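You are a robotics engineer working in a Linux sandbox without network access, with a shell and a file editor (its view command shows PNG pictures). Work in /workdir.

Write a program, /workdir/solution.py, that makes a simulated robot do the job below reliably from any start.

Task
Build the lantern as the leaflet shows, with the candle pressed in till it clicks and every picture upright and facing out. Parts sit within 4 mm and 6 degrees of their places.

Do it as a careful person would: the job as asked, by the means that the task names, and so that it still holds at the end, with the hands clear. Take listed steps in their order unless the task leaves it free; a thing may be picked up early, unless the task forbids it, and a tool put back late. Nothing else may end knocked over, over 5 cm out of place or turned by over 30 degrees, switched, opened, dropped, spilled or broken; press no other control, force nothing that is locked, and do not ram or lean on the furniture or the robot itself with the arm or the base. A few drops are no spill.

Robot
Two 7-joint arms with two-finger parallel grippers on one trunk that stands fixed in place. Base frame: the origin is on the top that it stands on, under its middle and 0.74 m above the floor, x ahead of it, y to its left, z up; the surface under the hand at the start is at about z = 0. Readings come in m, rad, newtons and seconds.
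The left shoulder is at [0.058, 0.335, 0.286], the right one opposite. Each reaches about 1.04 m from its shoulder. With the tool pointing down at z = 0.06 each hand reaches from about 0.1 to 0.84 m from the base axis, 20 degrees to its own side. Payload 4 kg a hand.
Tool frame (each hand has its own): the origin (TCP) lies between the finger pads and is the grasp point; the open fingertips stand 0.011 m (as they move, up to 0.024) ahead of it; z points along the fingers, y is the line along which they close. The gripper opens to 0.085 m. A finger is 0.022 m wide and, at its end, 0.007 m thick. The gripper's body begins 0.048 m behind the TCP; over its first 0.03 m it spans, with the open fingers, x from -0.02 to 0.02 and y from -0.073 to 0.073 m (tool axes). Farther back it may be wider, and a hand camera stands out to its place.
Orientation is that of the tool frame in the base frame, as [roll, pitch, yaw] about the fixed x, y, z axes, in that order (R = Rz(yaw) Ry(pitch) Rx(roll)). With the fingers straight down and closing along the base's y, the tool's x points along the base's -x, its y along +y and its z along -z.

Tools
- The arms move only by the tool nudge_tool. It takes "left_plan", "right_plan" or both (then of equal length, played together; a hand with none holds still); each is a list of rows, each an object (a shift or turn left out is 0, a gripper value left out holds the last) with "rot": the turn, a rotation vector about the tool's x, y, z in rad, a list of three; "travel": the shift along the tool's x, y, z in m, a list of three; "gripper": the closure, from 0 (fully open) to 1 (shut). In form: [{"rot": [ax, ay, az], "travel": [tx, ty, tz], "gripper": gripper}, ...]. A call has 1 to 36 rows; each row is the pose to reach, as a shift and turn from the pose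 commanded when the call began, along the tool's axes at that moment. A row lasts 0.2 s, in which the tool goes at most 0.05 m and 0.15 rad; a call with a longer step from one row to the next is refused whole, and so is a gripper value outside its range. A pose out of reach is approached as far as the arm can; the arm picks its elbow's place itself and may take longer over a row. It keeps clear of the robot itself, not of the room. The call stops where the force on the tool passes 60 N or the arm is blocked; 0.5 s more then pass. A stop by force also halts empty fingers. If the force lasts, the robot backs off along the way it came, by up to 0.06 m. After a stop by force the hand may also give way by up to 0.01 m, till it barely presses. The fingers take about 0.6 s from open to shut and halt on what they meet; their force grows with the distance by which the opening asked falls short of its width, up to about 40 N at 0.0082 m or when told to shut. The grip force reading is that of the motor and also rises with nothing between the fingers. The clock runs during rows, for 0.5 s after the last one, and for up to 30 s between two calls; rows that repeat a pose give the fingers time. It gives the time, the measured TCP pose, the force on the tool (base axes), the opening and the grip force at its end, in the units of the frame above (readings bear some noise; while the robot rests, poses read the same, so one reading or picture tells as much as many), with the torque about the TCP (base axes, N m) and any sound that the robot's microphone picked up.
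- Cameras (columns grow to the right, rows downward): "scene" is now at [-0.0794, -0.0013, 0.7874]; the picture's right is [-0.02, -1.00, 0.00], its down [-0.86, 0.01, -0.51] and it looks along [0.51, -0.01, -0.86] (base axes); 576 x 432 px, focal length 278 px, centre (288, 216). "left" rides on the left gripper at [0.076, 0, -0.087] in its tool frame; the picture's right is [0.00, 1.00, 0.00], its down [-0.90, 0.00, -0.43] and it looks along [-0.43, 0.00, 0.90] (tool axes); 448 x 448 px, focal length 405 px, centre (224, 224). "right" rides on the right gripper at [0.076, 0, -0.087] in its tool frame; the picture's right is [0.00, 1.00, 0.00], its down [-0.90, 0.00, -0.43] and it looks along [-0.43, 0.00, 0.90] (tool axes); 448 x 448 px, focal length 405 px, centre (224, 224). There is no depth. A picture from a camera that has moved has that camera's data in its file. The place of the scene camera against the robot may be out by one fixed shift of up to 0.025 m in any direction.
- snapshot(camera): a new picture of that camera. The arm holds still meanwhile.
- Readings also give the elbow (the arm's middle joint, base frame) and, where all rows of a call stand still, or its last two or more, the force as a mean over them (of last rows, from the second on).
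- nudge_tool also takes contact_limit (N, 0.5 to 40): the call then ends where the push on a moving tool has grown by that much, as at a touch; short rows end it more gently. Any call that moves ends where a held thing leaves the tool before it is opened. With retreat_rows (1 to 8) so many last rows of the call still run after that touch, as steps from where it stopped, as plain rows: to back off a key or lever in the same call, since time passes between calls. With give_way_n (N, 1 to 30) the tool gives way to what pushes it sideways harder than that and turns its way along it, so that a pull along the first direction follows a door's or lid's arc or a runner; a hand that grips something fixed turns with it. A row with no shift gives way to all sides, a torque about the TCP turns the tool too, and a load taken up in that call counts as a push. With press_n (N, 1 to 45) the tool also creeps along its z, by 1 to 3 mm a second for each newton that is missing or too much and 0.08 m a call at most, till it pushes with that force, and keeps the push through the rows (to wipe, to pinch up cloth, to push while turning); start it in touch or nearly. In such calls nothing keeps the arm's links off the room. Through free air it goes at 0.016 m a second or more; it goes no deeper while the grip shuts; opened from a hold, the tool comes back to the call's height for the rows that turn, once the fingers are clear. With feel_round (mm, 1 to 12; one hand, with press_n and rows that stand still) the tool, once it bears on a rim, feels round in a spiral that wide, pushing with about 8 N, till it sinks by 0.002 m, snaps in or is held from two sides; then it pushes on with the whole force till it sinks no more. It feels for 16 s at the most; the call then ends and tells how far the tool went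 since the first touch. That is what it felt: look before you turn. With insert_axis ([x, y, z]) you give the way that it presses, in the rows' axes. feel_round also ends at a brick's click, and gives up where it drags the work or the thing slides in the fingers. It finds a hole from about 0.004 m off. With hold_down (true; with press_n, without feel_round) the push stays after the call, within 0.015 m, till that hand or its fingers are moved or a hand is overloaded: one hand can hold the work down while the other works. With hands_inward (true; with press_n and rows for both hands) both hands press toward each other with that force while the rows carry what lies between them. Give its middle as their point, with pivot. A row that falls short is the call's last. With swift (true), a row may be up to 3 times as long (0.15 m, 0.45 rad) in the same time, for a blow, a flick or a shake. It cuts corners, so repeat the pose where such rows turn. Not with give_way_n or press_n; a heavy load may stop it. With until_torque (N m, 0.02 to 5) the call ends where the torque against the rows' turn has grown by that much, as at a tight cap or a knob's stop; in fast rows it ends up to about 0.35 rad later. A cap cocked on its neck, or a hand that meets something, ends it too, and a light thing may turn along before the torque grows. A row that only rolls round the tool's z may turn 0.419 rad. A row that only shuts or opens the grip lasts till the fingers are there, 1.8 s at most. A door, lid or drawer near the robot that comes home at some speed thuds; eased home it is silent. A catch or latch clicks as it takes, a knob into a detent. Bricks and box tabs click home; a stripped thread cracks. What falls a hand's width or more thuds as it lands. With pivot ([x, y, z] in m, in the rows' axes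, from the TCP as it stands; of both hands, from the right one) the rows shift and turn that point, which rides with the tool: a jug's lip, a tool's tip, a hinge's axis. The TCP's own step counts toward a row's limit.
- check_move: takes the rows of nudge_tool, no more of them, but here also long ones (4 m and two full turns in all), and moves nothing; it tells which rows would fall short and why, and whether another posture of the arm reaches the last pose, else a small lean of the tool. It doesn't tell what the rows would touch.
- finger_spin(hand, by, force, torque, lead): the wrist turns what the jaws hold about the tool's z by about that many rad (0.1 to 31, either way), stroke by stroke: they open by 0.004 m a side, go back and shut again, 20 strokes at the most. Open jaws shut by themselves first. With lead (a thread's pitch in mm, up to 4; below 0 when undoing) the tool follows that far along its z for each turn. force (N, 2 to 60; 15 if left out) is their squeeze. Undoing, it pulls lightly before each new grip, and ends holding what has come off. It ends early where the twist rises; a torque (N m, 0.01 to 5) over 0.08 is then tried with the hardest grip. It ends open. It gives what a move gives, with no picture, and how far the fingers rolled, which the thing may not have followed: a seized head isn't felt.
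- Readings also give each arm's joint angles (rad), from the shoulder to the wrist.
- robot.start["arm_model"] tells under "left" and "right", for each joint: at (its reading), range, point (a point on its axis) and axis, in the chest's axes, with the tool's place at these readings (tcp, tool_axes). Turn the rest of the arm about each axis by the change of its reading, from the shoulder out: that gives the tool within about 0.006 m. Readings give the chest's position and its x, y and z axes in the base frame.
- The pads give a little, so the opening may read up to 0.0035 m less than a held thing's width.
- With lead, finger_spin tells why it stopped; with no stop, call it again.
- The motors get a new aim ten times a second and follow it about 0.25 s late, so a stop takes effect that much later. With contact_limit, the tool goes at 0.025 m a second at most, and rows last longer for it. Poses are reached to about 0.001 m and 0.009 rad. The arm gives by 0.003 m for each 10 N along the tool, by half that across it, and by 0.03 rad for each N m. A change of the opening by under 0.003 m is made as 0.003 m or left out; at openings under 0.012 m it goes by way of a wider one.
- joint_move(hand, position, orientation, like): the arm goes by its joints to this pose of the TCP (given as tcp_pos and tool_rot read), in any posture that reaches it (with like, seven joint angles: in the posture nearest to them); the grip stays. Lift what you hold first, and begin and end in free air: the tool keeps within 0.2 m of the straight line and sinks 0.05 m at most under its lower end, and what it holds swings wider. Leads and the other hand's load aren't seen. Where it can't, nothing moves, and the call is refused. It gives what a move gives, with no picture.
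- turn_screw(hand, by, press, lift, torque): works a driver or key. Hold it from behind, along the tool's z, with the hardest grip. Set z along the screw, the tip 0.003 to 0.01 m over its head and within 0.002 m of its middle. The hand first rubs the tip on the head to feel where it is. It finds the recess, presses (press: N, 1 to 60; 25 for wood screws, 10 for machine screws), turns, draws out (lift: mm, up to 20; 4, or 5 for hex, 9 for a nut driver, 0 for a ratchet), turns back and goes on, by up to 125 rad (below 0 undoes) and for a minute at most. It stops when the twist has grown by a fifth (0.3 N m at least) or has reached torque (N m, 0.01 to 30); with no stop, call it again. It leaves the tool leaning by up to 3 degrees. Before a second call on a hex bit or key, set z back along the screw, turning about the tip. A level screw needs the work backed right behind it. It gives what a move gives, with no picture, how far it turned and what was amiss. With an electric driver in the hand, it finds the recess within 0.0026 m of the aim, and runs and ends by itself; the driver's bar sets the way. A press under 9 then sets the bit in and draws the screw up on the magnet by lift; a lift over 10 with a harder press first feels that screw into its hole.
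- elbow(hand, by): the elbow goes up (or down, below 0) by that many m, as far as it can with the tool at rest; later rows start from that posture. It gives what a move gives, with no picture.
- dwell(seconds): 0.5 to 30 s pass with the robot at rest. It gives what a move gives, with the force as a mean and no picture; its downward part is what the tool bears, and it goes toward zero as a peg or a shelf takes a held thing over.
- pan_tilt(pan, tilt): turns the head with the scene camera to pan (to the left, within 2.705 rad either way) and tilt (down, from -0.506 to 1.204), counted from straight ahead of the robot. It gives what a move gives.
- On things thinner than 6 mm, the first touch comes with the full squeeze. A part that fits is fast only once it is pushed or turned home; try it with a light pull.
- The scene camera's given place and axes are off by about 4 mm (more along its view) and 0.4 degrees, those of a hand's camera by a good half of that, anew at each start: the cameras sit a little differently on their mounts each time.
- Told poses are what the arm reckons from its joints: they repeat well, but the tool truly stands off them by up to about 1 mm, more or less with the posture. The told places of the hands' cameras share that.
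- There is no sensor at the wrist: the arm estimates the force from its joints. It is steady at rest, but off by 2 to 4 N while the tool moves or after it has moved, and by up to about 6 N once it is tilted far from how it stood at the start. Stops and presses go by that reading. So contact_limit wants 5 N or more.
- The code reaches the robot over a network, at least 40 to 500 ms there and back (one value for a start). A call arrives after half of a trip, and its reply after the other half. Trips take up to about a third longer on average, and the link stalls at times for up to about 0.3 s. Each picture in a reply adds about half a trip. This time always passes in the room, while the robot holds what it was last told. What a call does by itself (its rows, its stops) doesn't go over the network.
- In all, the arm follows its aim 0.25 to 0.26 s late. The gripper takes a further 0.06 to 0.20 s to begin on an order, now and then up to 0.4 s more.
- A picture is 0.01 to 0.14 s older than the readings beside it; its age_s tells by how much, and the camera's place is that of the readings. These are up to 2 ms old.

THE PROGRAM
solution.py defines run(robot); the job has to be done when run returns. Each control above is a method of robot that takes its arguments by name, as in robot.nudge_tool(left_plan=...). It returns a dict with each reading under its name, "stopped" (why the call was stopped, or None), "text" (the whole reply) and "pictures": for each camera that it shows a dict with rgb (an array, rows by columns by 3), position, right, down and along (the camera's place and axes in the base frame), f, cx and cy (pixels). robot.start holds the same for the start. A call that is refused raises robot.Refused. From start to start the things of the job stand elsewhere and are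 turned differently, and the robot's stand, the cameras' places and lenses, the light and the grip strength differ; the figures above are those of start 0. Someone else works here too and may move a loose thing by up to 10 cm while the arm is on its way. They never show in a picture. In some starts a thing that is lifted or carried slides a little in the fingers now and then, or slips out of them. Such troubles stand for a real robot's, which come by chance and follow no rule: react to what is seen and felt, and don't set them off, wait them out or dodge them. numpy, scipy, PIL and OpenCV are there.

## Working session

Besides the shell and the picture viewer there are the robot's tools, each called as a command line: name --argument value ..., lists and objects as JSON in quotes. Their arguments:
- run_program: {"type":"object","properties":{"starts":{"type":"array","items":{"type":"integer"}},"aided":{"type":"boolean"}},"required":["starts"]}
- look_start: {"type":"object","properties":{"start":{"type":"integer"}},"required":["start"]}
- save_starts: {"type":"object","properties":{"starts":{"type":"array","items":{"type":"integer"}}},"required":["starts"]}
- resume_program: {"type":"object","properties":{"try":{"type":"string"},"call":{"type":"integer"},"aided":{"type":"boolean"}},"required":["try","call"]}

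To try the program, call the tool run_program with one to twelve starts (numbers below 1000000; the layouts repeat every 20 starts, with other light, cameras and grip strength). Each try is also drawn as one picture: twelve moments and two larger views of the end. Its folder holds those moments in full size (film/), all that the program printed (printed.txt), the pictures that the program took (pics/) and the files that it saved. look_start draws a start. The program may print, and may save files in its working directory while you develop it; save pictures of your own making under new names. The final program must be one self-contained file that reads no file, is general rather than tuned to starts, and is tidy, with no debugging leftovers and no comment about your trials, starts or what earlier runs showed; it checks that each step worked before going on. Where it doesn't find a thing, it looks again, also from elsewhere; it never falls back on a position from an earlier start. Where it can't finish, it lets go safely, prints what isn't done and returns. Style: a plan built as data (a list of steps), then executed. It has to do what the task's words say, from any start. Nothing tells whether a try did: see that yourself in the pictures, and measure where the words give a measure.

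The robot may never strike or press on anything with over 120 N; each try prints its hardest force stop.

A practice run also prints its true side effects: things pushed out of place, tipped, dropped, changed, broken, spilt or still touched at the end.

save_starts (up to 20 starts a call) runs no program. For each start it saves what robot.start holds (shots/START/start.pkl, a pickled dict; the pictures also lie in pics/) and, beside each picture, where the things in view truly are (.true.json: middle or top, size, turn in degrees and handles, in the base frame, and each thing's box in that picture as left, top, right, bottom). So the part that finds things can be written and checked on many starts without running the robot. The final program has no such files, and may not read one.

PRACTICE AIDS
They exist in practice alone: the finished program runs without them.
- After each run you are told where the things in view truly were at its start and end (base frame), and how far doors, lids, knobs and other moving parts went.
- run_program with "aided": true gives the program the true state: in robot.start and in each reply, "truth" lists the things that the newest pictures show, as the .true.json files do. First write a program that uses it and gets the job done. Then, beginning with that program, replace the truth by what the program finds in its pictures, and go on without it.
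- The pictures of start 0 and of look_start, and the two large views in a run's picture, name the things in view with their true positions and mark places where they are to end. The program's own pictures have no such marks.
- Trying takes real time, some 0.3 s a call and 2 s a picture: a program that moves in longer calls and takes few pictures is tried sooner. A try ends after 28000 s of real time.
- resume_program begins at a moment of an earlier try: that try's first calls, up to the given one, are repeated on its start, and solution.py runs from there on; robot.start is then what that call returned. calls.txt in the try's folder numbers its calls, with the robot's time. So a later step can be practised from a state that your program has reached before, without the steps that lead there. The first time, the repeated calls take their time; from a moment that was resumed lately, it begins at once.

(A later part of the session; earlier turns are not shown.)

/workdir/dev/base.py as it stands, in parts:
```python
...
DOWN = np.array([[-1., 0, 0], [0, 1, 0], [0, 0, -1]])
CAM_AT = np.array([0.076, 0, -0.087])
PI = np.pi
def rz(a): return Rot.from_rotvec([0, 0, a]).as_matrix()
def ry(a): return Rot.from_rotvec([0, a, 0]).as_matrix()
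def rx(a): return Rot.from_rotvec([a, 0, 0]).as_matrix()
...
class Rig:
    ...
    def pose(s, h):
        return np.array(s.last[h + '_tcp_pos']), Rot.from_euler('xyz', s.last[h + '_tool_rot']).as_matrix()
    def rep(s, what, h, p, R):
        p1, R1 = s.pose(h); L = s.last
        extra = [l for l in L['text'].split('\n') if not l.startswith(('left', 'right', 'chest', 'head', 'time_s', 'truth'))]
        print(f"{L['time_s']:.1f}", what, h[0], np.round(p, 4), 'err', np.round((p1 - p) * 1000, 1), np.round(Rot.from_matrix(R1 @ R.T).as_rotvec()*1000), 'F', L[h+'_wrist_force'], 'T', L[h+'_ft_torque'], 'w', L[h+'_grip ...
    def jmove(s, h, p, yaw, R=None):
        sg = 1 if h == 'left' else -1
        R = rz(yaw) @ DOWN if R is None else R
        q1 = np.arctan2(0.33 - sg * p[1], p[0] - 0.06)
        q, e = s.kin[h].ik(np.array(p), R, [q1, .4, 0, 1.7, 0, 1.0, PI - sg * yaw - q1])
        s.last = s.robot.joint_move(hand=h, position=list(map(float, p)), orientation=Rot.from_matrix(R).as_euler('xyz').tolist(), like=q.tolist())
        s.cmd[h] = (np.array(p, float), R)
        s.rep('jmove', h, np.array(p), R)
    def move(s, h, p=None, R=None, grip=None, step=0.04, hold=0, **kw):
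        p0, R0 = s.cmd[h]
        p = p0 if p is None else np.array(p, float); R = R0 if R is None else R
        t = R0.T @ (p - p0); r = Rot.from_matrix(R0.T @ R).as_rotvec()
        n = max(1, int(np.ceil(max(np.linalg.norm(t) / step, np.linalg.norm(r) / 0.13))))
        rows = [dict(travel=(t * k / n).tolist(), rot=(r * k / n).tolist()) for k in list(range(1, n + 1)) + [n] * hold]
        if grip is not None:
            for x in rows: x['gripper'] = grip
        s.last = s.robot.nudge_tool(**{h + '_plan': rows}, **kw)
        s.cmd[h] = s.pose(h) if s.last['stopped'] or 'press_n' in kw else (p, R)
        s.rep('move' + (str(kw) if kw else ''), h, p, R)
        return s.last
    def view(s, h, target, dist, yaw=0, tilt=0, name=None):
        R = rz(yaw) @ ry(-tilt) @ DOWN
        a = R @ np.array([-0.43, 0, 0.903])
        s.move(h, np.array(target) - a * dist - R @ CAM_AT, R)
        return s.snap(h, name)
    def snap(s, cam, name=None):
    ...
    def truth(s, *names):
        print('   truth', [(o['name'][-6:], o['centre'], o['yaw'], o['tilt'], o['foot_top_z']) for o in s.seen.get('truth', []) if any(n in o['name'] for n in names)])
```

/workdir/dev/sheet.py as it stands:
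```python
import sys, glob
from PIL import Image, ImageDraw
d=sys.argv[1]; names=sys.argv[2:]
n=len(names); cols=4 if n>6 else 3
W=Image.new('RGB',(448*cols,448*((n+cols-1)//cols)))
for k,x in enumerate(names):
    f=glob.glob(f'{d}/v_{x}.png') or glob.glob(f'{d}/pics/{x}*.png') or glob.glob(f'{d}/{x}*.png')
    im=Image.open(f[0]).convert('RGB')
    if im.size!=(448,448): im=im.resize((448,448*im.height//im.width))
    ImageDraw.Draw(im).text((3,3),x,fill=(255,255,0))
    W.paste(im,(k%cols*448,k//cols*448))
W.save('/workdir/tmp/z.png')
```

View /workdir/tmp/z.png

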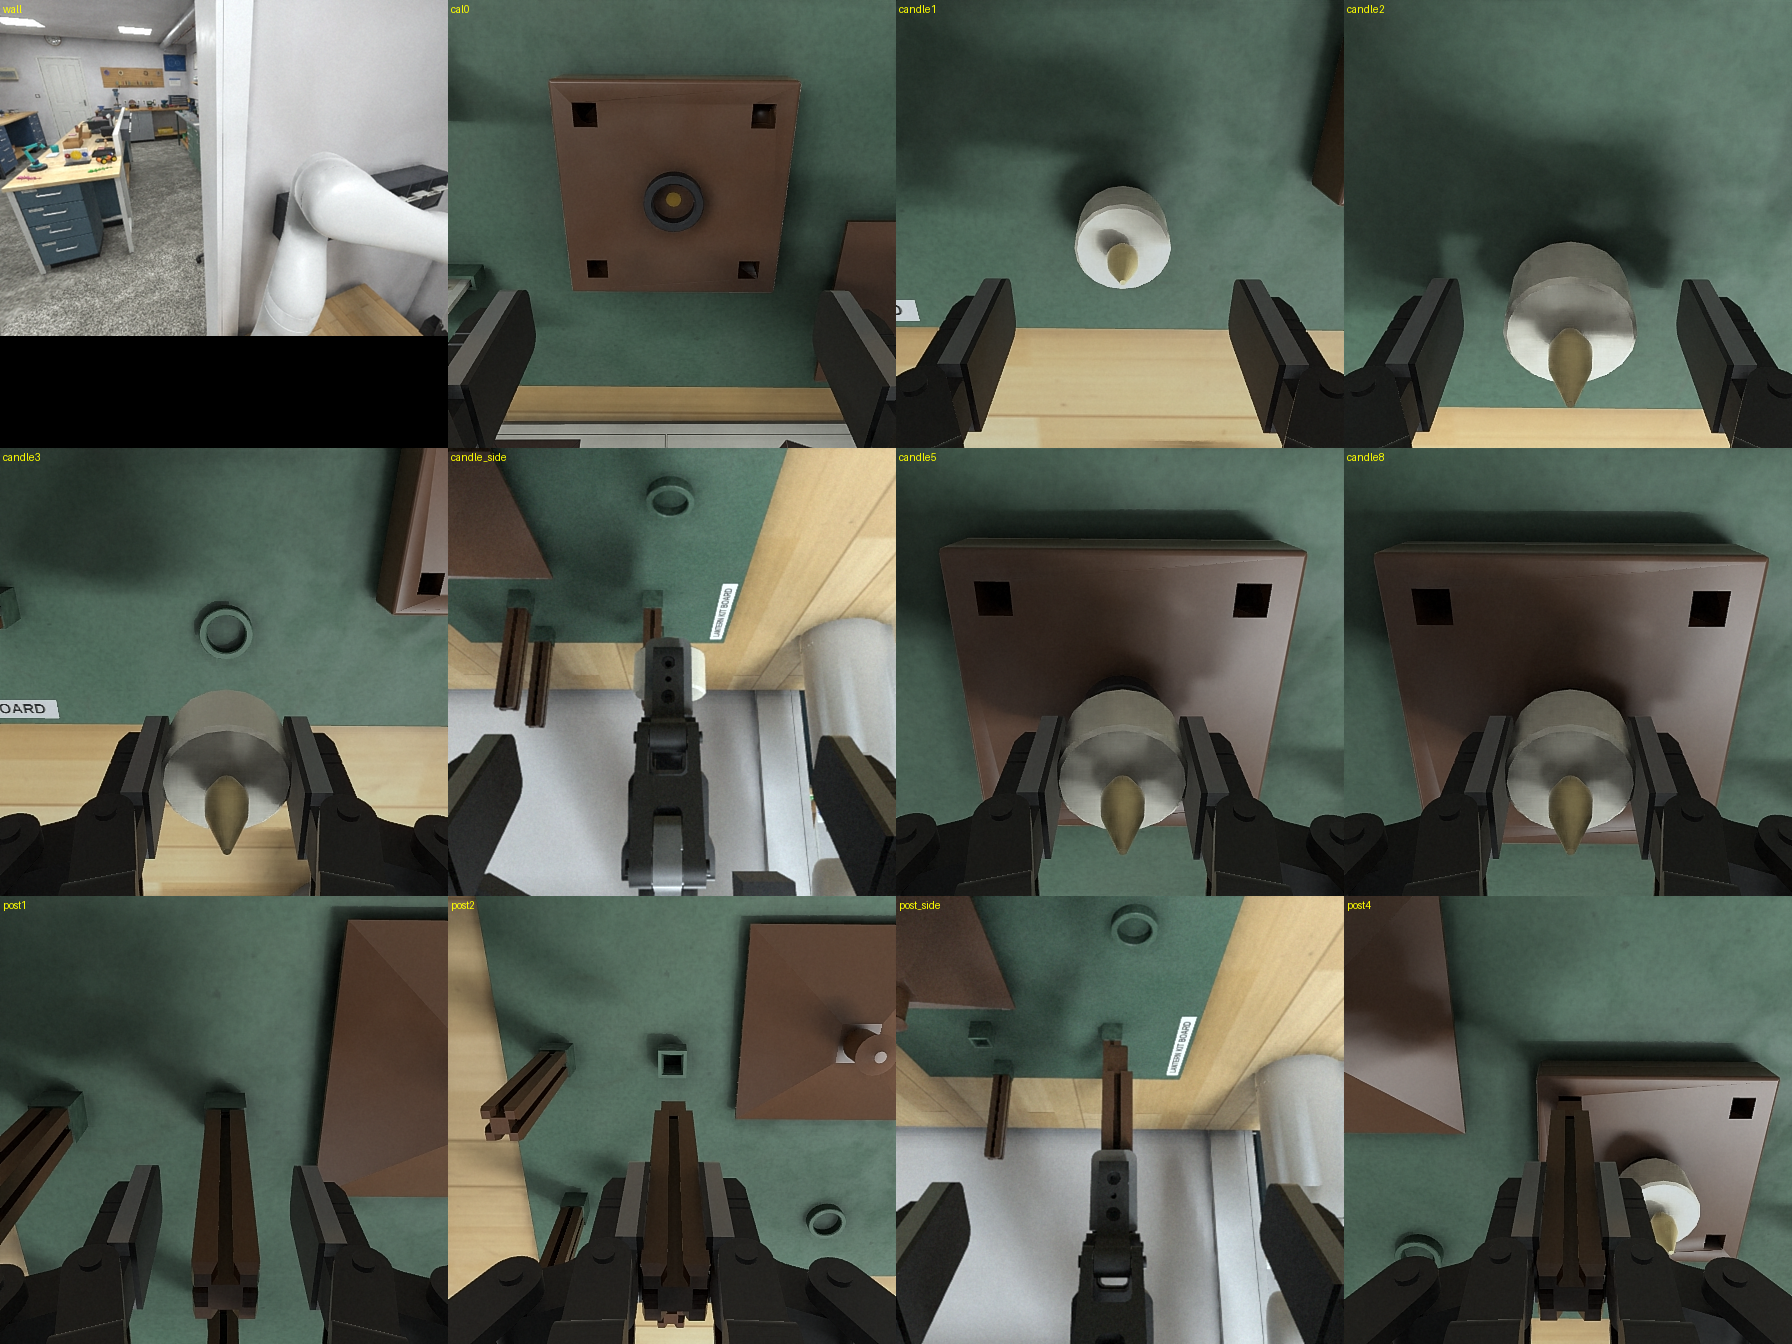

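```bash
cd /workdir; python3 - <<'EOF'
import re
s=open('dev/base.py').read()
s=s.replace("""        s.rep('move' + (str(kw) if kw else ''), h, p, R)
        return s.last""","""        if not QUIET or kw or s.last['stopped'] or 'heard' in s.last['text'] or grip == 1: s.rep('move' + (str(kw) if kw else ''), h, p, R)
        if np.linalg.norm(s.pose(h)[0] - p) > 0.002 and not kw: s.cmd[h] = s.pose(h)
        return s.last
    def fine(s, h, p, R=None):
        R = s.cmd[h][1] if R is None else R
        s.move(h, p, R)
        for k in range(3):
            p1, R1 = s.pose(h)
            e = p - p1; r = Rot.from_matrix(R @ R1.T).as_rotvec()
            print('     fine', np.round(e * 1000, 1), np.round(r * 1000))
            if np.linalg.norm(e) < 0.00025 and np.linalg.norm(r) < 0.002: break
            if k < 2: s.move(h, s.cmd[h][0] + e, Rot.from_rotvec(r).as_matrix() @ s.cmd[h][1], hold=1)""")
s=s.replace("PI = np.pi","PI = np.pi\nQUIET = True")
open('dev/base.py','w').write(s)
EOF
cat > dev/e3.py <<'EOF'
def run(robot):
    g = Rig(robot)
    L, Rt = 'left', 'right'
    g.jmove(Rt, [0.38, -0.33, 0.28], -PI/2)
    g.jmove(L, [0.38, 0.2, 0.28], PI)
    B = np.array([0.335, -0.04, 0])
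    D = rz(PI) @ DOWN
    g.move(L, [0.26, 0.1, 0.09], grip=0.2)
    g.move(L, [0.26, 0.1, 0.038], step=0.02)
    g.move(L, grip=1)
    g.move(L, [0.26, 0.1, 0.10])
    g.move(L, B + [0, 0, 0.10])
    g.move(L, B + [0, 0, 0.073])
    g.move(L, B + [0, 0, 0.05], step=0.003, contact_limit=25)
    g.move(L, grip=0.35)
    g.move(L, B + [0, 0, 0.17], D)
    for i, (P, H) in enumerate([((0.395, 0.225), (1, -1)), ((0.395, 0.3), (-1, -1)), ((0.275, 0.225), (1, 1)), ((0.275, 0.3), (-1, 1))]):
        P = np.r_[P, 0]; H = B + np.r_[H, 0] * 0.043
        g.move(L, P + [0, 0, 0.17], D, grip=0.6)
        g.fine(L, P + [0, 0, 0.11], D)
        g.snap(L, f'post{i}a')
        g.move(L, grip=1)
        g.move(L, P + [0, 0, 0.135], step=0.01)
        g.move(L, P + [0, 0, 0.245])
        g.move(L, H + [0, 0, 0.245], D)
        g.fine(L, H + [0, 0, 0.142], D); g.snap(L, f'post{i}b')
        g.move(L, g.cmd[L][0] + [0, 0, -0.03], step=0.004, contact_limit=6)
        g.move(L, grip=0.6)
        g.move(L, H + [0, 0, 0.17], D)
    g.snap(L, 'posts'); g.truth('post', 'base')
    g.move(L, [0.38, 0.25, 0.25], D)
    for i, (P, yaw, n) in enumerate([((0.397, -0.2), -1.5 * PI, (1, 0)), ((0.397, -0.325), -PI, (0, 1)), ((0.267, -0.2), 0, (0, -1)), ((0.267, -0.325), -PI / 2, (-1, 0))]):
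        P = np.r_[P, 0]; H = B + np.r_[n, 0] * 0.043
        D = rz(-PI / 2) @ DOWN
        T = ry(0.035) @ D
        g.move(Rt, P + [0, 0, 0.23], D, grip=0.7)
        g.move(Rt, P + [0, 0, 0.14], D); g.snap(Rt, f'pan{i}a')
        g.fine(Rt, P + [0.001, 0, 0.095], T)
        g.snap(Rt, f'pan{i}b')
        g.move(Rt, grip=1)
        g.move(Rt, P + [0.002, 0, 0.125], step=0.01)
        g.move(Rt, P + [0, 0, 0.23], D); g.snap(Rt, f'pan{i}c'); g.truth('panel')
        E = rz(yaw) @ DOWN
        if i == 0: g.move(Rt, None, rz(-PI) @ DOWN)
        g.move(Rt, H + [0, 0, 0.23], E)
        g.fine(Rt, H + [0, 0, 0.217], E); g.snap(Rt, f'pan{i}d'); g.truth('panel')
        g.move(Rt, g.cmd[Rt][0] + [0, 0, -0.1], step=0.004, contact_limit=6); g.snap(Rt, f'pan{i}e')
        g.move(Rt, grip=0.8)
        g.move(Rt, H + [0, 0, 0.2], E); g.snap(Rt, f'pan{i}f'); g.truth('panel', 'post', 'base')
        if i == 0: g.move(Rt, None, rz(-PI) @ DOWN)
    g.move(Rt, [0.35, -0.3, 0.25], rz(-PI) @ DOWN)
    g.move(Rt, [0.35, -0.3, 0.25], rz(-PI * 1.5) @ DOWN)
    P = np.array([0.415, 0.12, 0]); D = rz(PI / 2) @ DOWN
    g.move(L, P + [0, 0, 0.15], D, grip=0.4); g.snap(L, 'roof0')
    g.fine(L, P + [0, 0, 0.08], D); g.snap(L, 'roof1')
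    g.move(L, grip=1)
    g.move(L, P + [0, 0, 0.22]); g.snap(L, 'roof2'); g.truth('roof')
    g.move(L, [0.35, 0.15, 0.3], ry(0) @ rx(-0.6) @ D); g.snap(L, 'roof3'); g.truth('roof')
    g.view(Rt, [0.35, 0.11, 0.245], 0.25, -1.5 * PI, 1.3, 'roof_side')
    g.move(Rt, [0.35, -0.3, 0.28], rz(-PI * 1.5) @ DOWN)
    g.move(L, B + [0, 0, 0.22], D); g.snap(L, 'roof4')
    g.fine(L, B + [0, 0, 0.205], D); g.snap(L, 'roof5'); g.truth('roof')
    g.move(L, g.cmd[L][0] + [0, 0, -0.03], step=0.003, contact_limit=6); g.snap(L, 'roof6'); g.truth('roof')
    g.move(L, grip=0.4)
    g.move(L, B + [0, 0, 0.26], D); g.snap(L, 'roof7'); g.truth('roof', 'post', 'panel')
    g.move(L, [0.38, 0.25, 0.28], D)
    g.view(Rt, B + [0, 0, 0.1], 0.3, -1.5 * PI, 0.7, 'done')
EOF
cat dev/base.py dev/e3.py > solution.py
```

```text
(no output)
```

run_program --starts '[0]' --aided true

```text
start 0: the program ran to its end; ended at 257 s after 193 calls; force stops 0; side effects: none; picture: runs/004_start0/film.png
truly, at the start (base frame, m): grooved post middle [0.275, 0.225, 0.062], turned -90.0 degrees; grooved post middle [0.275, 0.3, 0.062], turned -90.0 degrees; grooved post middle [0.395, 0.225, 0.062], turned -90.0 degrees; grooved post middle [0.395, 0.3, 0.062], turned -90.0 degrees; picture panel middle [0.266, -0.2, 0.052], turned -90.0 degrees; picture panel middle [0.267, -0.325, 0.052], turned -90.0 degrees; picture panel middle [0.396, -0.2, 0.052], turned -90.0 degrees; picture panel middle [0.397, -0.325, 0.052], turned -90.0 degrees; lantern roof middle [0.415, 0.12, 0.042], turned -90.0 degrees; electric candle middle [0.26, 0.1, 0.035], turned -90.0 degrees; lantern leaflet middle [0.633, -0.043, 0.133], turned -89.0 degrees; lantern base middle [0.335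, -0.04, 0.025], turned -90.0 degrees; lantern kit board middle [0.345, -0.04, 0.013], turned -90.0 degrees
truly, at the end (base frame, m): grooved post middle [0.293, 0.003, 0.07], turned -90.0 degrees; grooved post middle [0.377, -0.082, 0.07], turned -90.0 degrees; grooved post middle [0.293, -0.082, 0.07], turned -90.0 degrees; picture panel middle [0.335, -0.082, 0.078], turned 0.0 degrees; picture panel middle [0.292, -0.039, 0.078], turned -90.0 degrees; lantern roof middle [0.335, -0.04, 0.15], turned -90.0 degrees; lantern base middle [0.335, -0.04, 0.025], turned -90.0 degrees; lantern kit board middle [0.345, -0.04, 0.013], turned -90.0 degrees; lantern leaflet middle [0.633, -0.043, 0.133], turned -89.0 degrees
.  1.] F [-0.9, 0.7, 2.5] T [-0.06, 0.05, 0.19] w 0.0028 34.4 q [ 0.55  0.46 -0.46  2.01  0.3   0.74  0.38] el [ 0.22 -0.24  0.66] ["stopped in row 25 (right hand): the force on the tool changed by as much as was asked; the commanded pose now lies on the row's line, as far along as the tool got"]
   truth [('d post', [0.377, 0.002, 0.07], -90.0, 0, [0.016, 0.124]), ('d post', [0.293, 0.003, 0.07], -90.0, 0, [0.016, 0.124]), ('d post', [0.377, -0.082, 0.07], -90.0, 0, [0.016, 0.124]), ('d post', [0.293, -0.082, 0.07], -90.0, 0, [0.016, 0.124]), (' panel', [0.335, -0.082, 0.078], 0.0, 0, [0.034, 0.122]), (' panel', [0.292, -0.039, 0.078], -90.0, 0, [0.034, 0.122]), (' panel', [0.377, -0.04, 0.078], 90.0, 0, [0.034, 0.122]), (' panel', [0.336, 0.002, 0.078], 179.0, 0, [0.034, 0.122]), ('n base', [0.335, -0.04, 0.025], -90.0, 0, [0.008, 0.042])]
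     fine [0.8 0.9 0.2] [2. 2. 7.]
     fine [-0.4 -0.6  0.4] [ 2.  2. -4.]
     fine [-0.4  0.3 -0.6] [ 2.  2. -2.]
231.1 move l [0.4154 0.1203 0.0806] err [ 0.  -0.4  0. ] [-6. -6. -2.] F [-1.1, 0.1, -1.1] T [0.09, -0.03, 0.05] w 0.0216 40.1 q [ 0.16  0.64 -0.54  1.92  0.48  0.71  0.58] el [0.31 0.3  0.63] 
   truth [('n roof', [0.414, 0.12, 0.18], -90.0, 0, [0.146, 0.213])]
   truth [('n roof', [0.35, 0.129, 0.267], -91.0, 34, [0.205, 0.329])]
     fine [1.  0.4 0.4] [3. 7. 3.]
     fine [ 0.  -0.4 -0.4] [ 3. -2.  3.]
     fine [-0.1  0.3  0.3] [-3. -2. -4.]
   truth [('n roof', [0.335, -0.039, 0.166], -90.0, 1, [0.131, 0.201])]
248.8 move{'contact_limit': 6} l [ 0.336 -0.04   0.175] err [-0.2 -0.6 13.7] [-3. -3. -3.] F [-0.6, -0.7, -1.1] T [-0.02, -0.02, -0.05] w 0.0216 39.5 q [ 0.56  0.55 -0.57  1.62  0.32  1.08  0.35] el [0.25 0.22 0.65] ["stopped in row 7 (left hand): the force on the tool changed by as much as was asked; the commanded pose now lies on the row's line, as far along as the tool got"]
   truth [('n roof', [0.336, -0.04, 0.15], -90.0, 0, [0.116, 0.184])]
   truth [('d post', [0.377, 0.002, 0.07], -90.0, 0, [0.016, 0.124]), ('d post', [0.293, 0.003, 0.07], -90.0, 0, [0.016, 0.124]), ('d post', [0.377, -0.082, 0.07], -90.0, 0, [0.016, 0.124]), ('d post', [0.293, -0.082, 0.07], -90.0, 0, [0.016, 0.124]), (' panel', [0.335, -0.082, 0.078], 0.0, 0, [0.034, 0.122]), (' panel', [0.292, -0.039, 0.078], -90.0, 0, [0.034, 0.122]), (' panel', [0.377, -0.04, 0.078], 90.0, 0, [0.034, 0.122]), (' panel', [0.335, 0.002, 0.078], 179.0, 0, [0.034, 0.122]), ('n roof', [0.335, -0.04, 0.15], -90.0, 0, [0.116, 0.183])]
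```

```bash
cd /workdir; grep -v truth runs/004_start0/printed.txt | sed 's/T \[[^]]*\]//; s/the force on the tool changed.*//' | cut -c1-230 | head -90; python3 dev/sheet.py runs/004_start0 posts pan0a pan0b pan0c pan0d pan1d pan2d pan3d pan3e pan3f roof1 roof2 roof_side roof5 roof7 done
```

```text
3.2 jmove r [ 0.38 -0.33  0.28] err [ 0.2  0.1 -0.1] [-3.  1.  0.] F [-1.3, 0.8, 1.0]  w 0.0851 0.1 q [-0.09  0.07 -0.1   1.88  0.01  1.19  1.56] el [ 0.09 -0.34  0.71] 
12.8 jmove l [0.38 0.2  0.28] err [ 0.3  0.3 -0.3] [-4.  4.  2.] F [-0.1, 0.1, -2.5]  w 0.0851 0.0 q [ 0.32  0.13 -0.06  1.81  0.    1.2  -0.39] el [0.11 0.32 0.7 ] 
17.7 move l [0.26  0.1   0.038] err [-0.3 -0.1 -0.5] [-1. -0.  2.] F [-1.3, 0.2, 0.7]  w 0.0381 39.4 q [ 0.8   0.54 -0.07  2.31  0.12  0.29 -0.98] el [0.21 0.18 0.65] 
23.3 move{'contact_limit': 25} l [ 0.335 -0.04   0.05 ] err [-0.4  0.2 13.5] [ 4. -2.  2.] F [-0.6, 2.5, -0.9]  w 0.0381 39.6 q [ 0.88  0.67 -0.08  1.78  0.09  0.69 -1.01] el [0.23 0.13 0.62] ['heard: snap', "stopped in row 8 (lef
     fine [-0.7  0.   1. ] [ 4. -2. -0.]
     fine [-0.7 -0.2  0.3] [ 4. -0. -0.]
     fine [0.2 0.1 0.4] [-6.  0. -0.]
31.6 move l [0.3948 0.2249 0.1096] err [ 0.   0.1 -0.1] [0. 0. 0.] F [-0.3, 0.8, -1.3]  w 0.016 40.2 q [ 0.29  0.4  -0.02  2.1   0.02  0.63 -0.32] el [0.22 0.29 0.67] 
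     fine [ 0.4  0.4 -1. ] [4. 4. 5.]
     fine [ 0.8 -0.1  0.2] [ 2. -7. -3.]
     fine [-0.1  0.   0.2] [ 2.  2. -4.]
41.0 move{'contact_limit': 6} l [ 0.3792 -0.0827  0.1112] err [-1.4  0.3 22.5] [-5.  3.  2.] F [-3.5, 0.8, 0.2]  w 0.016 39.8 q [ 0.83  0.67 -0.14  1.49  0.1   0.99 -1.  ] el [0.24 0.14 0.62] ["stopped in row 5 (left hand): 
     fine [-1.6  0.9  0. ] [-4.  0.  5.]
     fine [-0.8  0.  -0.6] [-4.  2.  5.]
     fine [ 0.3 -0.1 -0.5] [ 5.  2. -5.]
50.1 move l [0.395 0.3   0.11 ] err [-0.2  0.1  0.6] [-6. -2.  3.] F [0.4, 0.6, -1.6]  w 0.016 39.8 q [ 0.05  0.38 -0.04  2.15  0.02  0.61 -0.1 ] el [0.22 0.33 0.68] 
     fine [ 0.4 -1.1  0.5] [-2. -2. -7.]
     fine [-0.6  0.9 -0.6] [-2. -2.  4.]
     fine [ 0.5 -0.5 -0.4] [-2. -2.  4.]
60.7 move{'contact_limit': 6} l [ 0.2918 -0.0832  0.1119] err [0.5 1.4 7.3] [1. 1. 1.] F [-0.5, 1.5, 0.2]  w 0.016 39.8 q [ 0.88  0.61 -0.27  1.69  0.21  0.87 -1.24] el [0.22 0.15 0.63] ["stopped in row 8 (left hand): 
     fine [ 0.8  0.9 -0.1] [-0. -5.  0.]
     fine [ 0.2 -0.6 -0.2] [1. 5. 0.]
     fine [-0.1  0.8 -0.4] [ 2. -4. -0.]
69.6 move l [0.276  0.2253 0.1097] err [-1.  -1.   0.6] [ 0.  4. -0.] F [-0.9, 0.9, -0.6]  w 0.016 39.6 q [ 0.3   0.23 -0.17  2.42  0.08  0.5  -0.53] el [0.15 0.31 0.7 ] 
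     fine [ 0.5  0.5 -0.2] [ 2. -2. -0.]
     fine [0.5 0.8 0.3] [-1. -2.  0.]
     fine [-0.5 -0.5  0.5] [-1. -2.  0.]
79.5 move{'contact_limit': 6} l [0.379  0.0043 0.1121] err [-1.3 -1.3  6.6] [-8.  9. -2.] F [-3.2, -1.6, -0.9]  w 0.016 39.9 q [ 0.61  0.58 -0.27  1.74  0.19  0.84 -0.96] el [0.25 0.2  0.64] ["stopped in row 8 (left hand): 
     fine [ 0.1 -0.3 -1.3] [-7.  3. -5.]
     fine [ 0.  -0.3  0.1] [2. 5. 3.]
     fine [-0.2 -0.3  0.2] [ 2. -3.  4.]
88.3 move l [0.2751 0.2994 0.1088] err [-0.1  0.7  2. ] [12. -4. -1.] F [-2.9, -1.3, -2.4]  w 0.016 39.7 q [ 0.05  0.18 -0.1   2.48  0.06  0.48 -0.2 ] el [0.14 0.33 0.7 ] 
     fine [-1.3 -0.4 -0.4] [7. 4. 2.]
     fine [-0.2  0.1 -0.2] [-2.  3. -7.]
     fine [ 0.7  0.1 -0.1] [-4. -5.  2.]
100.0 move{'contact_limit': 6} l [0.2905 0.0027 0.1114] err [ 1.5 -0.1  8. ] [ -1. -12.   3.] F [-0.8, 0.8, 0.4]  w 0.016 40.2 q [ 0.64  0.51 -0.44  1.92  0.31  0.77 -1.25] el [0.23 0.21 0.65] ["stopped in row 8 (left hand): 
     fine [-0.5  0.1  0.1] [ 2. -2. -0.]
     fine [-0.2  0.4  0.1] [ 2.  0. -0.]
     fine [1.  0.1 0.1] [ 2.  0. -0.]
114.2 move r [ 0.3973 -0.1995  0.0952] err [-0.2 -0.6 -0.3] [-6.  1.  1.] F [-0.8, 0.1, 0.8]  w 0.0028 34.7 q [ 0.2   0.48 -0.21  2.05  0.14  0.65  1.07] el [ 0.25 -0.3   0.66] 
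     fine [-0.3 -0.2  1.1] [ 3.  0. -6.]
     fine [-0.1  0.  -0.5] [ 3. -1.  4.]
     fine [ 0.4  0.1 -0.2] [-5.  0.  3.]
131.9 move{'contact_limit': 6} r [ 0.3776 -0.0402  0.1176] err [-0.4 -0.7  3.3] [-2.  2. -2.] F [-1.4, 1.0, 1.1]  w 0.0028 34.8 q [ 0.83  0.51  0.14  1.85 -0.1   0.79 -2.21] el [ 0.2  -0.18  0.65] ["stopped in row 25 (right hand):
     fine [-1.1 -0.4 -0.4] [-0.  3. -3.]
     fine [-0.4 -0.3 -0.4] [ 0. -4. -3.]
     fine [0.3 0.4 0.2] [0. 5. 6.]
146.8 move r [ 0.3965 -0.3257  0.0942] err [1.1 0.3 0.6] [-0. -3.  2.] F [-1.4, 0.2, 1.6]  w 0.0028 34.8 q [-0.18  0.45 -0.25  2.13  0.18  0.62  1.37] el [ 0.24 -0.37  0.66] 
     fine [-0.4  0.4 -0.3] [ 1.  2. -5.]
     fine [-0.3 -0.9 -0.3] [-0.  2.  3.]
     fine [0.8 0.3 0.4] [-0.  2.  3.]
161.8 move{'contact_limit': 6} r [0.3343 0.0025 0.1164] err [-0.1  0.1  4.4] [ 0. -4. -1.] F [-2.6, 0.3, 2.2]  w 0.0028 34.1 q [ 0.8   0.52 -0.12  1.83  0.08  0.79 -0.96] el [ 0.21 -0.18  0.65] ["stopped in row 25 (right hand): 
     fine [-1.   0.4 -0.4] [ 4. -3. -0.]
     fine [ 0.2  0.4 -0.4] [-5. -2. -1.]
     fine [-0.1 -0.9  0.5] [ 3. -2. -1.]
173.4 move r [ 0.2672 -0.1992  0.0942] err [0.8 0.1 0.3] [-2.  8.  4.] F [-2.1, 1.5, 0.7]  w 0.0028 34.5 q [ 0.35  0.31 -0.23  2.4   0.12  0.48  0.9 ] el [ 0.18 -0.29  0.69] 
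     fine [-0.9 -0.5  0. ] [ 4. -2. -2.]
     fine [ 0.   0.8 -0.1] [-6. -2. -2.]
     fine [-0.1 -0.6  0.1] [ 4. -2. -2.]
187.9 move{'contact_limit': 6} r [ 0.3341 -0.0827  0.1169] err [0.8 0.6 9.5] [-2.  6.  5.] F [0.0, 1.1, -0.2]  w 0.0028 34.2 q [ 0.42  0.44 -0.41  2.01  0.26  0.74  2.15] el [ 0.22 -0.26  0.67] ["stopped in row 25 (right hand): 
     fine [0.4 0.7 0.7] [-2.  0.  2.]
     fine [-0.5 -0.5  0.1] [-2.  1.  2.]
     fine [ 0.   0.1 -0.3] [-2.  1.  2.]
199.8 move r [ 0.2679 -0.3248  0.0958] err [-0.1 -0.2 -0.6] [-3. -2. -5.] F [-1.3, 0.4, 1.1]  w 0.0028 34.6 q [-0.03  0.24 -0.06  2.51  0.05  0.43  1.49] el [ 0.16 -0.34  0.7 ] 
     fine [0.7 0.6 0.6] [-0.  4. -0.]
     fine [-0.6  0.7 -0.5] [-0.  4. -0.]
     fine [ 0.1 -0.7  0.1] [ 0. -5. -0.]
213.3 move{'contact_limit': 6} r [ 0.2921 -0.0387  0.1171] err [-0.1 -1.   4.4] [-2. -3.  1.] F [-0.9, 0.7, 2.5]  w 0.0028 34.4 q [ 0.55  0.46 -0.46  2.01  0.3   0.74  0.38] el [ 0.22 -0.24  0.66] ["stopped in row 25 (right hand):
     fine [0.8 0.9 0.2] [2. 2. 7.]
     fine [-0.4 -0.6  0.4] [ 2.  2. -4.]
     fine [-0.4  0.3 -0.6] [ 2.  2. -2.]
231.1 move l [0.4154 0.1203 0.0806] err [ 0.  -0.4  0. ] [-6. -6. -2.] F [-1.1, 0.1, -1.1]  w 0.0216 40.1 q [ 0.16  0.64 -0.54  1.92  0.48  0.71  0.58] el [0.31 0.3  0.63] 
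     fine [1.  0.4 0.4] [3. 7. 3.]
     fine [ 0.  -0.4 -0.4] [ 3. -2.  3.]
     fine [-0.1  0.3  0.3] [-3. -2. -4.]
248.8 move{'contact_limit': 6} l [ 0.336 -0.04   0.175] err [-0.2 -0.6 13.7] [-3. -3. -3.] F [-0.6, -0.7, -1.1]  w 0.0216 39.5 q [ 0.56  0.55 -0.57  1.62  0.32  1.08  0.35] el [0.25 0.22 0.65] ["stopped in row 7 (left hand): 
```

View /workdir/tmp/z.png

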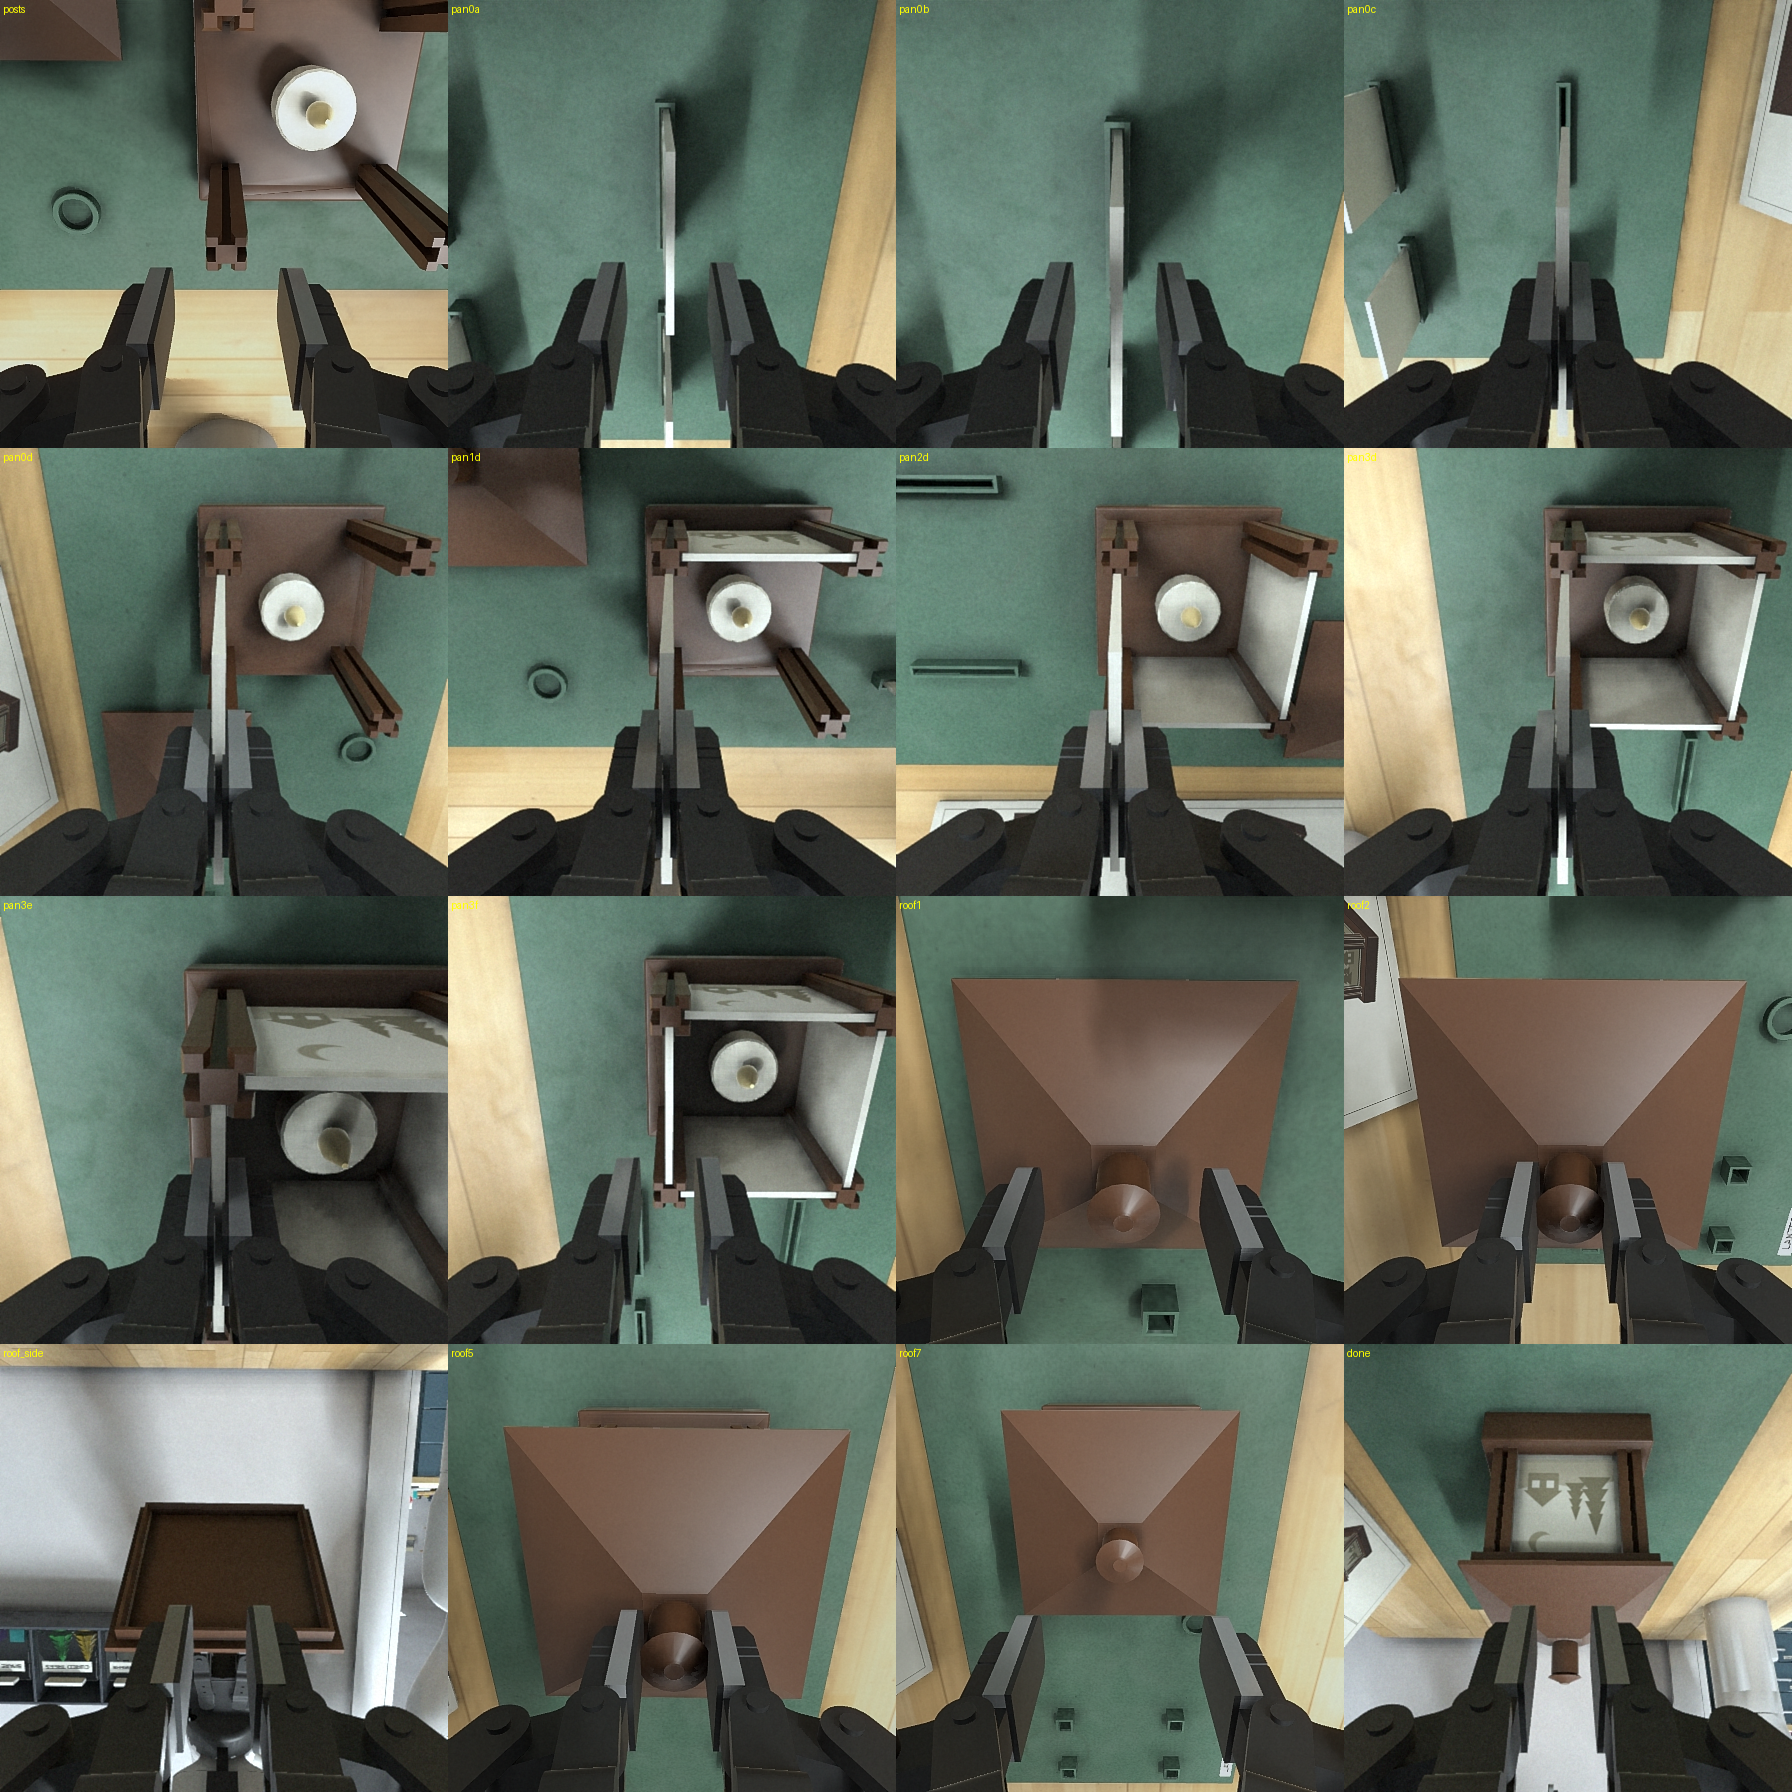

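```bash
cd /workdir; cat > dev/e4.py <<'EOF'
def run(robot):
    g = Rig(robot)
    L, Rt = 'left', 'right'
    g.jmove(Rt, [0.25, -0.65, 0.3], -PI/2)
    g.jmove(L, [0.38, 0.2, 0.28], PI)
    B = np.array([0.335, -0.04, 0])
    D = rz(PI) @ DOWN
    def show(tag):
        p, R = g.pose(L)
        e = p - T; r = Rot.from_matrix(R @ D.T).as_rotvec()
        print(tag, 'cmd', np.round((g.cmd[L][0] - T) * 1000, 1), 'at', np.round(e * 1000, 1), np.round(r * 1000), 'tip', np.round((e + np.cross(r, [0, 0, -0.1])) * 1000, 1), g.last['left_joint angles'])
    T = B + [0, 0, 0.14]
    g.move(L, T, D); show('arrive')
    for k in range(3):
        g.last = robot.dwell(seconds=1.0); show('dwell')
    for d in [0.2, 0.2, 0.2, 0.2, 0.2, -0.2, -0.2, -0.2, -0.2, -0.2, 0.5, 0.5, -0.5, -0.5]:
        g.move(L, g.cmd[L][0] + [d / 1000, 0, 0]); show('x')
    for d in [0.2, 0.2, 0.2, 0.2, 0.2, -0.2, -0.2, -0.2, -0.2, -0.2]:
        g.move(L, g.cmd[L][0] + [0, d / 1000, 0]); show('y')
    for k in range(3):
        g.move(L, T + [0, 0, 0.02]); show('up')
        for j in range(1, 5):
            g.move(L, T + [0, 0, 0.02 - 0.005 * j], step=0.003); show('down')
    # push test on the base
    g.move(L, B + [0, 0.075, 0.1], grip=1)
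    g.move(L, B + [0, 0.075, 0.042])
    g.move(L, B + [0, 0.055, 0.042], step=0.002, contact_limit=10, hold=3)
    g.snap(L, 'push'); g.truth('base', 'board')
    g.move(L, B + [0, 0.075, 0.042])
    g.move(L, B + [0, 0.075, 0.2]); g.snap(L, 'push2'); g.truth('base', 'board')
    g.move(Rt, [0.25, -0.65, 0.3])
    for p in ([0.216, -0.325, 0.23], [0.216, -0.325, 0.09]):
        p0, R0 = g.cmd[L]; R = rz(PI / 2) @ DOWN
        r = robot.check_move(left_plan=[dict(travel=(R0.T @ (np.array(p) - p0)).tolist(), rot=Rot.from_matrix(R0.T @ R).as_rotvec().tolist())])
        print(r['text'][:600], r.keys())
    robot.pan_tilt(pan=-1.0, tilt=0.8); g.snap('scene', 'wallr');
    robot.pan_tilt(pan=1.0, tilt=0.8); g.snap('scene', 'wall');
EOF
cat dev/base.py dev/e4.py > solution.py
```

```text
(no output)
```

run_program --starts '[0]' --aided true

```text
start 0: the program ran to its end; ended at 65 s after 59 calls; force stops 0; side effects: none; picture: runs/005_start0/film.png
truly, at the start (base frame, m): grooved post middle [0.275, 0.225, 0.062], turned -90.0 degrees; grooved post middle [0.275, 0.3, 0.062], turned -90.0 degrees; grooved post middle [0.395, 0.225, 0.062], turned -90.0 degrees; grooved post middle [0.395, 0.3, 0.062], turned -90.0 degrees; picture panel middle [0.266, -0.2, 0.052], turned -90.0 degrees; picture panel middle [0.267, -0.325, 0.052], turned -90.0 degrees; picture panel middle [0.396, -0.2, 0.052], turned -90.0 degrees; picture panel middle [0.397, -0.325, 0.052], turned -90.0 degrees; lantern roof middle [0.415, 0.12, 0.042], turned -90.0 degrees; electric candle middle [0.26, 0.1, 0.035], turned -90.0 degrees; lantern leaflet middle [0.633, -0.043, 0.133], turned -89.0 degrees; lantern base middle [0.335, -0.04, 0.025], turned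 -90.0 degrees; lantern kit board middle [0.345, -0.04, 0.013], turned -90.0 degrees
truly, at the end (base frame, m): grooved post middle [0.275, 0.225, 0.062], turned -90.0 degrees; grooved post middle [0.275, 0.3, 0.062], turned -90.0 degrees; grooved post middle [0.395, 0.225, 0.062], turned -90.0 degrees; grooved post middle [0.395, 0.3, 0.062], turned -90.0 degrees; lantern roof middle [0.415, 0.12, 0.042], turned -90.0 degrees; electric candle middle [0.26, 0.1, 0.035], turned -90.0 degrees; lantern base middle [0.335, -0.048, 0.025], turned -90.0 degrees; lantern kit board middle [0.345, -0.04, 0.013], turned -90.0 degrees; lantern leaflet middle [0.633, -0.043, 0.133], turned -89.0 degrees
6] [-3.  4.  0.] tip [-0.3 -0.2  4.6] [0.848, 0.539, -0.117, 1.7, 0.07, 0.908, -0.991]
down cmd [0. 0. 0.] at [-0.2 -0.1  0. ] [-3.  4.  0.] tip [-0.6 -0.4  0. ] [0.848, 0.546, -0.115, 1.707, 0.072, 0.894, -0.991]
up cmd [ 0.  0. 20.] at [-0.2  0.2 20.2] [-4.  4.  2.] tip [-0.6 -0.2 20.2] [0.846, 0.515, -0.119, 1.682, 0.066, 0.948, -0.988]
down cmd [ 0.  0. 15.] at [-0.2  0.1 15.1] [-3.  4.  0.] tip [-0.6 -0.2 15.1] [0.846, 0.524, -0.117, 1.686, 0.066, 0.937, -0.99]
down cmd [ 0.  0. 10.] at [-0.4  0.3 10. ] [-3.  4.  0.] tip [-0.8  0.  10. ] [0.848, 0.531, -0.117, 1.695, 0.068, 0.922, -0.99]
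down cmd [0. 0. 5.] at [-0.1 -0.3  5.1] [-3.  4.  0.] tip [-0.5 -0.6  5.1] [0.848, 0.538, -0.115, 1.7, 0.07, 0.908, -0.991]
down cmd [0. 0. 0.] at [-0.3 -0.2  0.2] [-3.  4.  0.] tip [-0.7 -0.5  0.2] [0.85, 0.545, -0.115, 1.705, 0.07, 0.895, -0.991]
up cmd [ 0.  0. 20.] at [-0.3  0.1 20.7] [-4.  4.  2.] tip [-0.7 -0.3 20.7] [0.846, 0.515, -0.117, 1.681, 0.065, 0.949, -0.988]
down cmd [ 0.  0. 15.] at [-0.2  0.4 15.1] [-3.  4.  0.] tip [-0.6  0.1 15.1] [0.846, 0.522, -0.117, 1.688, 0.066, 0.935, -0.988]
down cmd [ 0.  0. 10.] at [-0.1  0.5  9.9] [-3.  4.  0.] tip [-0.5  0.2  9.9] [0.848, 0.531, -0.115, 1.695, 0.068, 0.922, -0.988]
down cmd [0. 0. 5.] at [0.2 0.1 5.1] [-4.  4.  0.] tip [-0.2 -0.3  5.1] [0.848, 0.538, -0.115, 1.7, 0.068, 0.909, -0.99]
down cmd [0. 0. 0.] at [ 0.1  0.1 -0.4] [-3.  4.  0.] tip [-0.3 -0.2 -0.4] [0.85, 0.546, -0.113, 1.705, 0.07, 0.894, -0.991]
53.7 move l [0.335 0.035 0.1  ] err [0.  0.2 0. ] [-1. -4. -0.] F [-0.6, 0.1, -2.5] T [0.07, -0.06, -0.16] w 0.0 32.0 q [ 0.74  0.51 -0.1   1.95  0.08  0.68 -0.9 ] el [0.21 0.2  0.65] 
56.8 move{'contact_limit': 10} l [0.335 0.015 0.042] err [-0.1 12.1  0.2] [ 6. -1.  2.] F [-0.6, -1.0, -1.5] T [0.19, 0.02, -0.1] w 0.0 32.5 q [ 0.78  0.64 -0.08  1.97  0.1   0.53 -0.93] el [0.24 0.16 0.62] ["stopped in row 8 (left hand): the force on the tool changed by as much as was asked; the commanded pose now lies on the row's line, as far along as the tool got"]
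   truth [('n base', [0.335, -0.048, 0.025], -90.0, 0, [0.008, 0.042]), (' board', [0.345, -0.04, 0.013], -90.0, 0, [0.0, 0.026])]
   truth [('n base', [0.335, -0.048, 0.025], -90.0, 0, [0.008, 0.042]), (' board', [0.345, -0.04, 0.013], -90.0, 0, [0.0, 0.026])]
every row is in reach dict_keys(['stopped', 'text', 'every row is in reach', 'truth', 'pictures'])
every row is in reach dict_keys(['stopped', 'text', 'every row is in reach', 'truth', 'pictures'])
```

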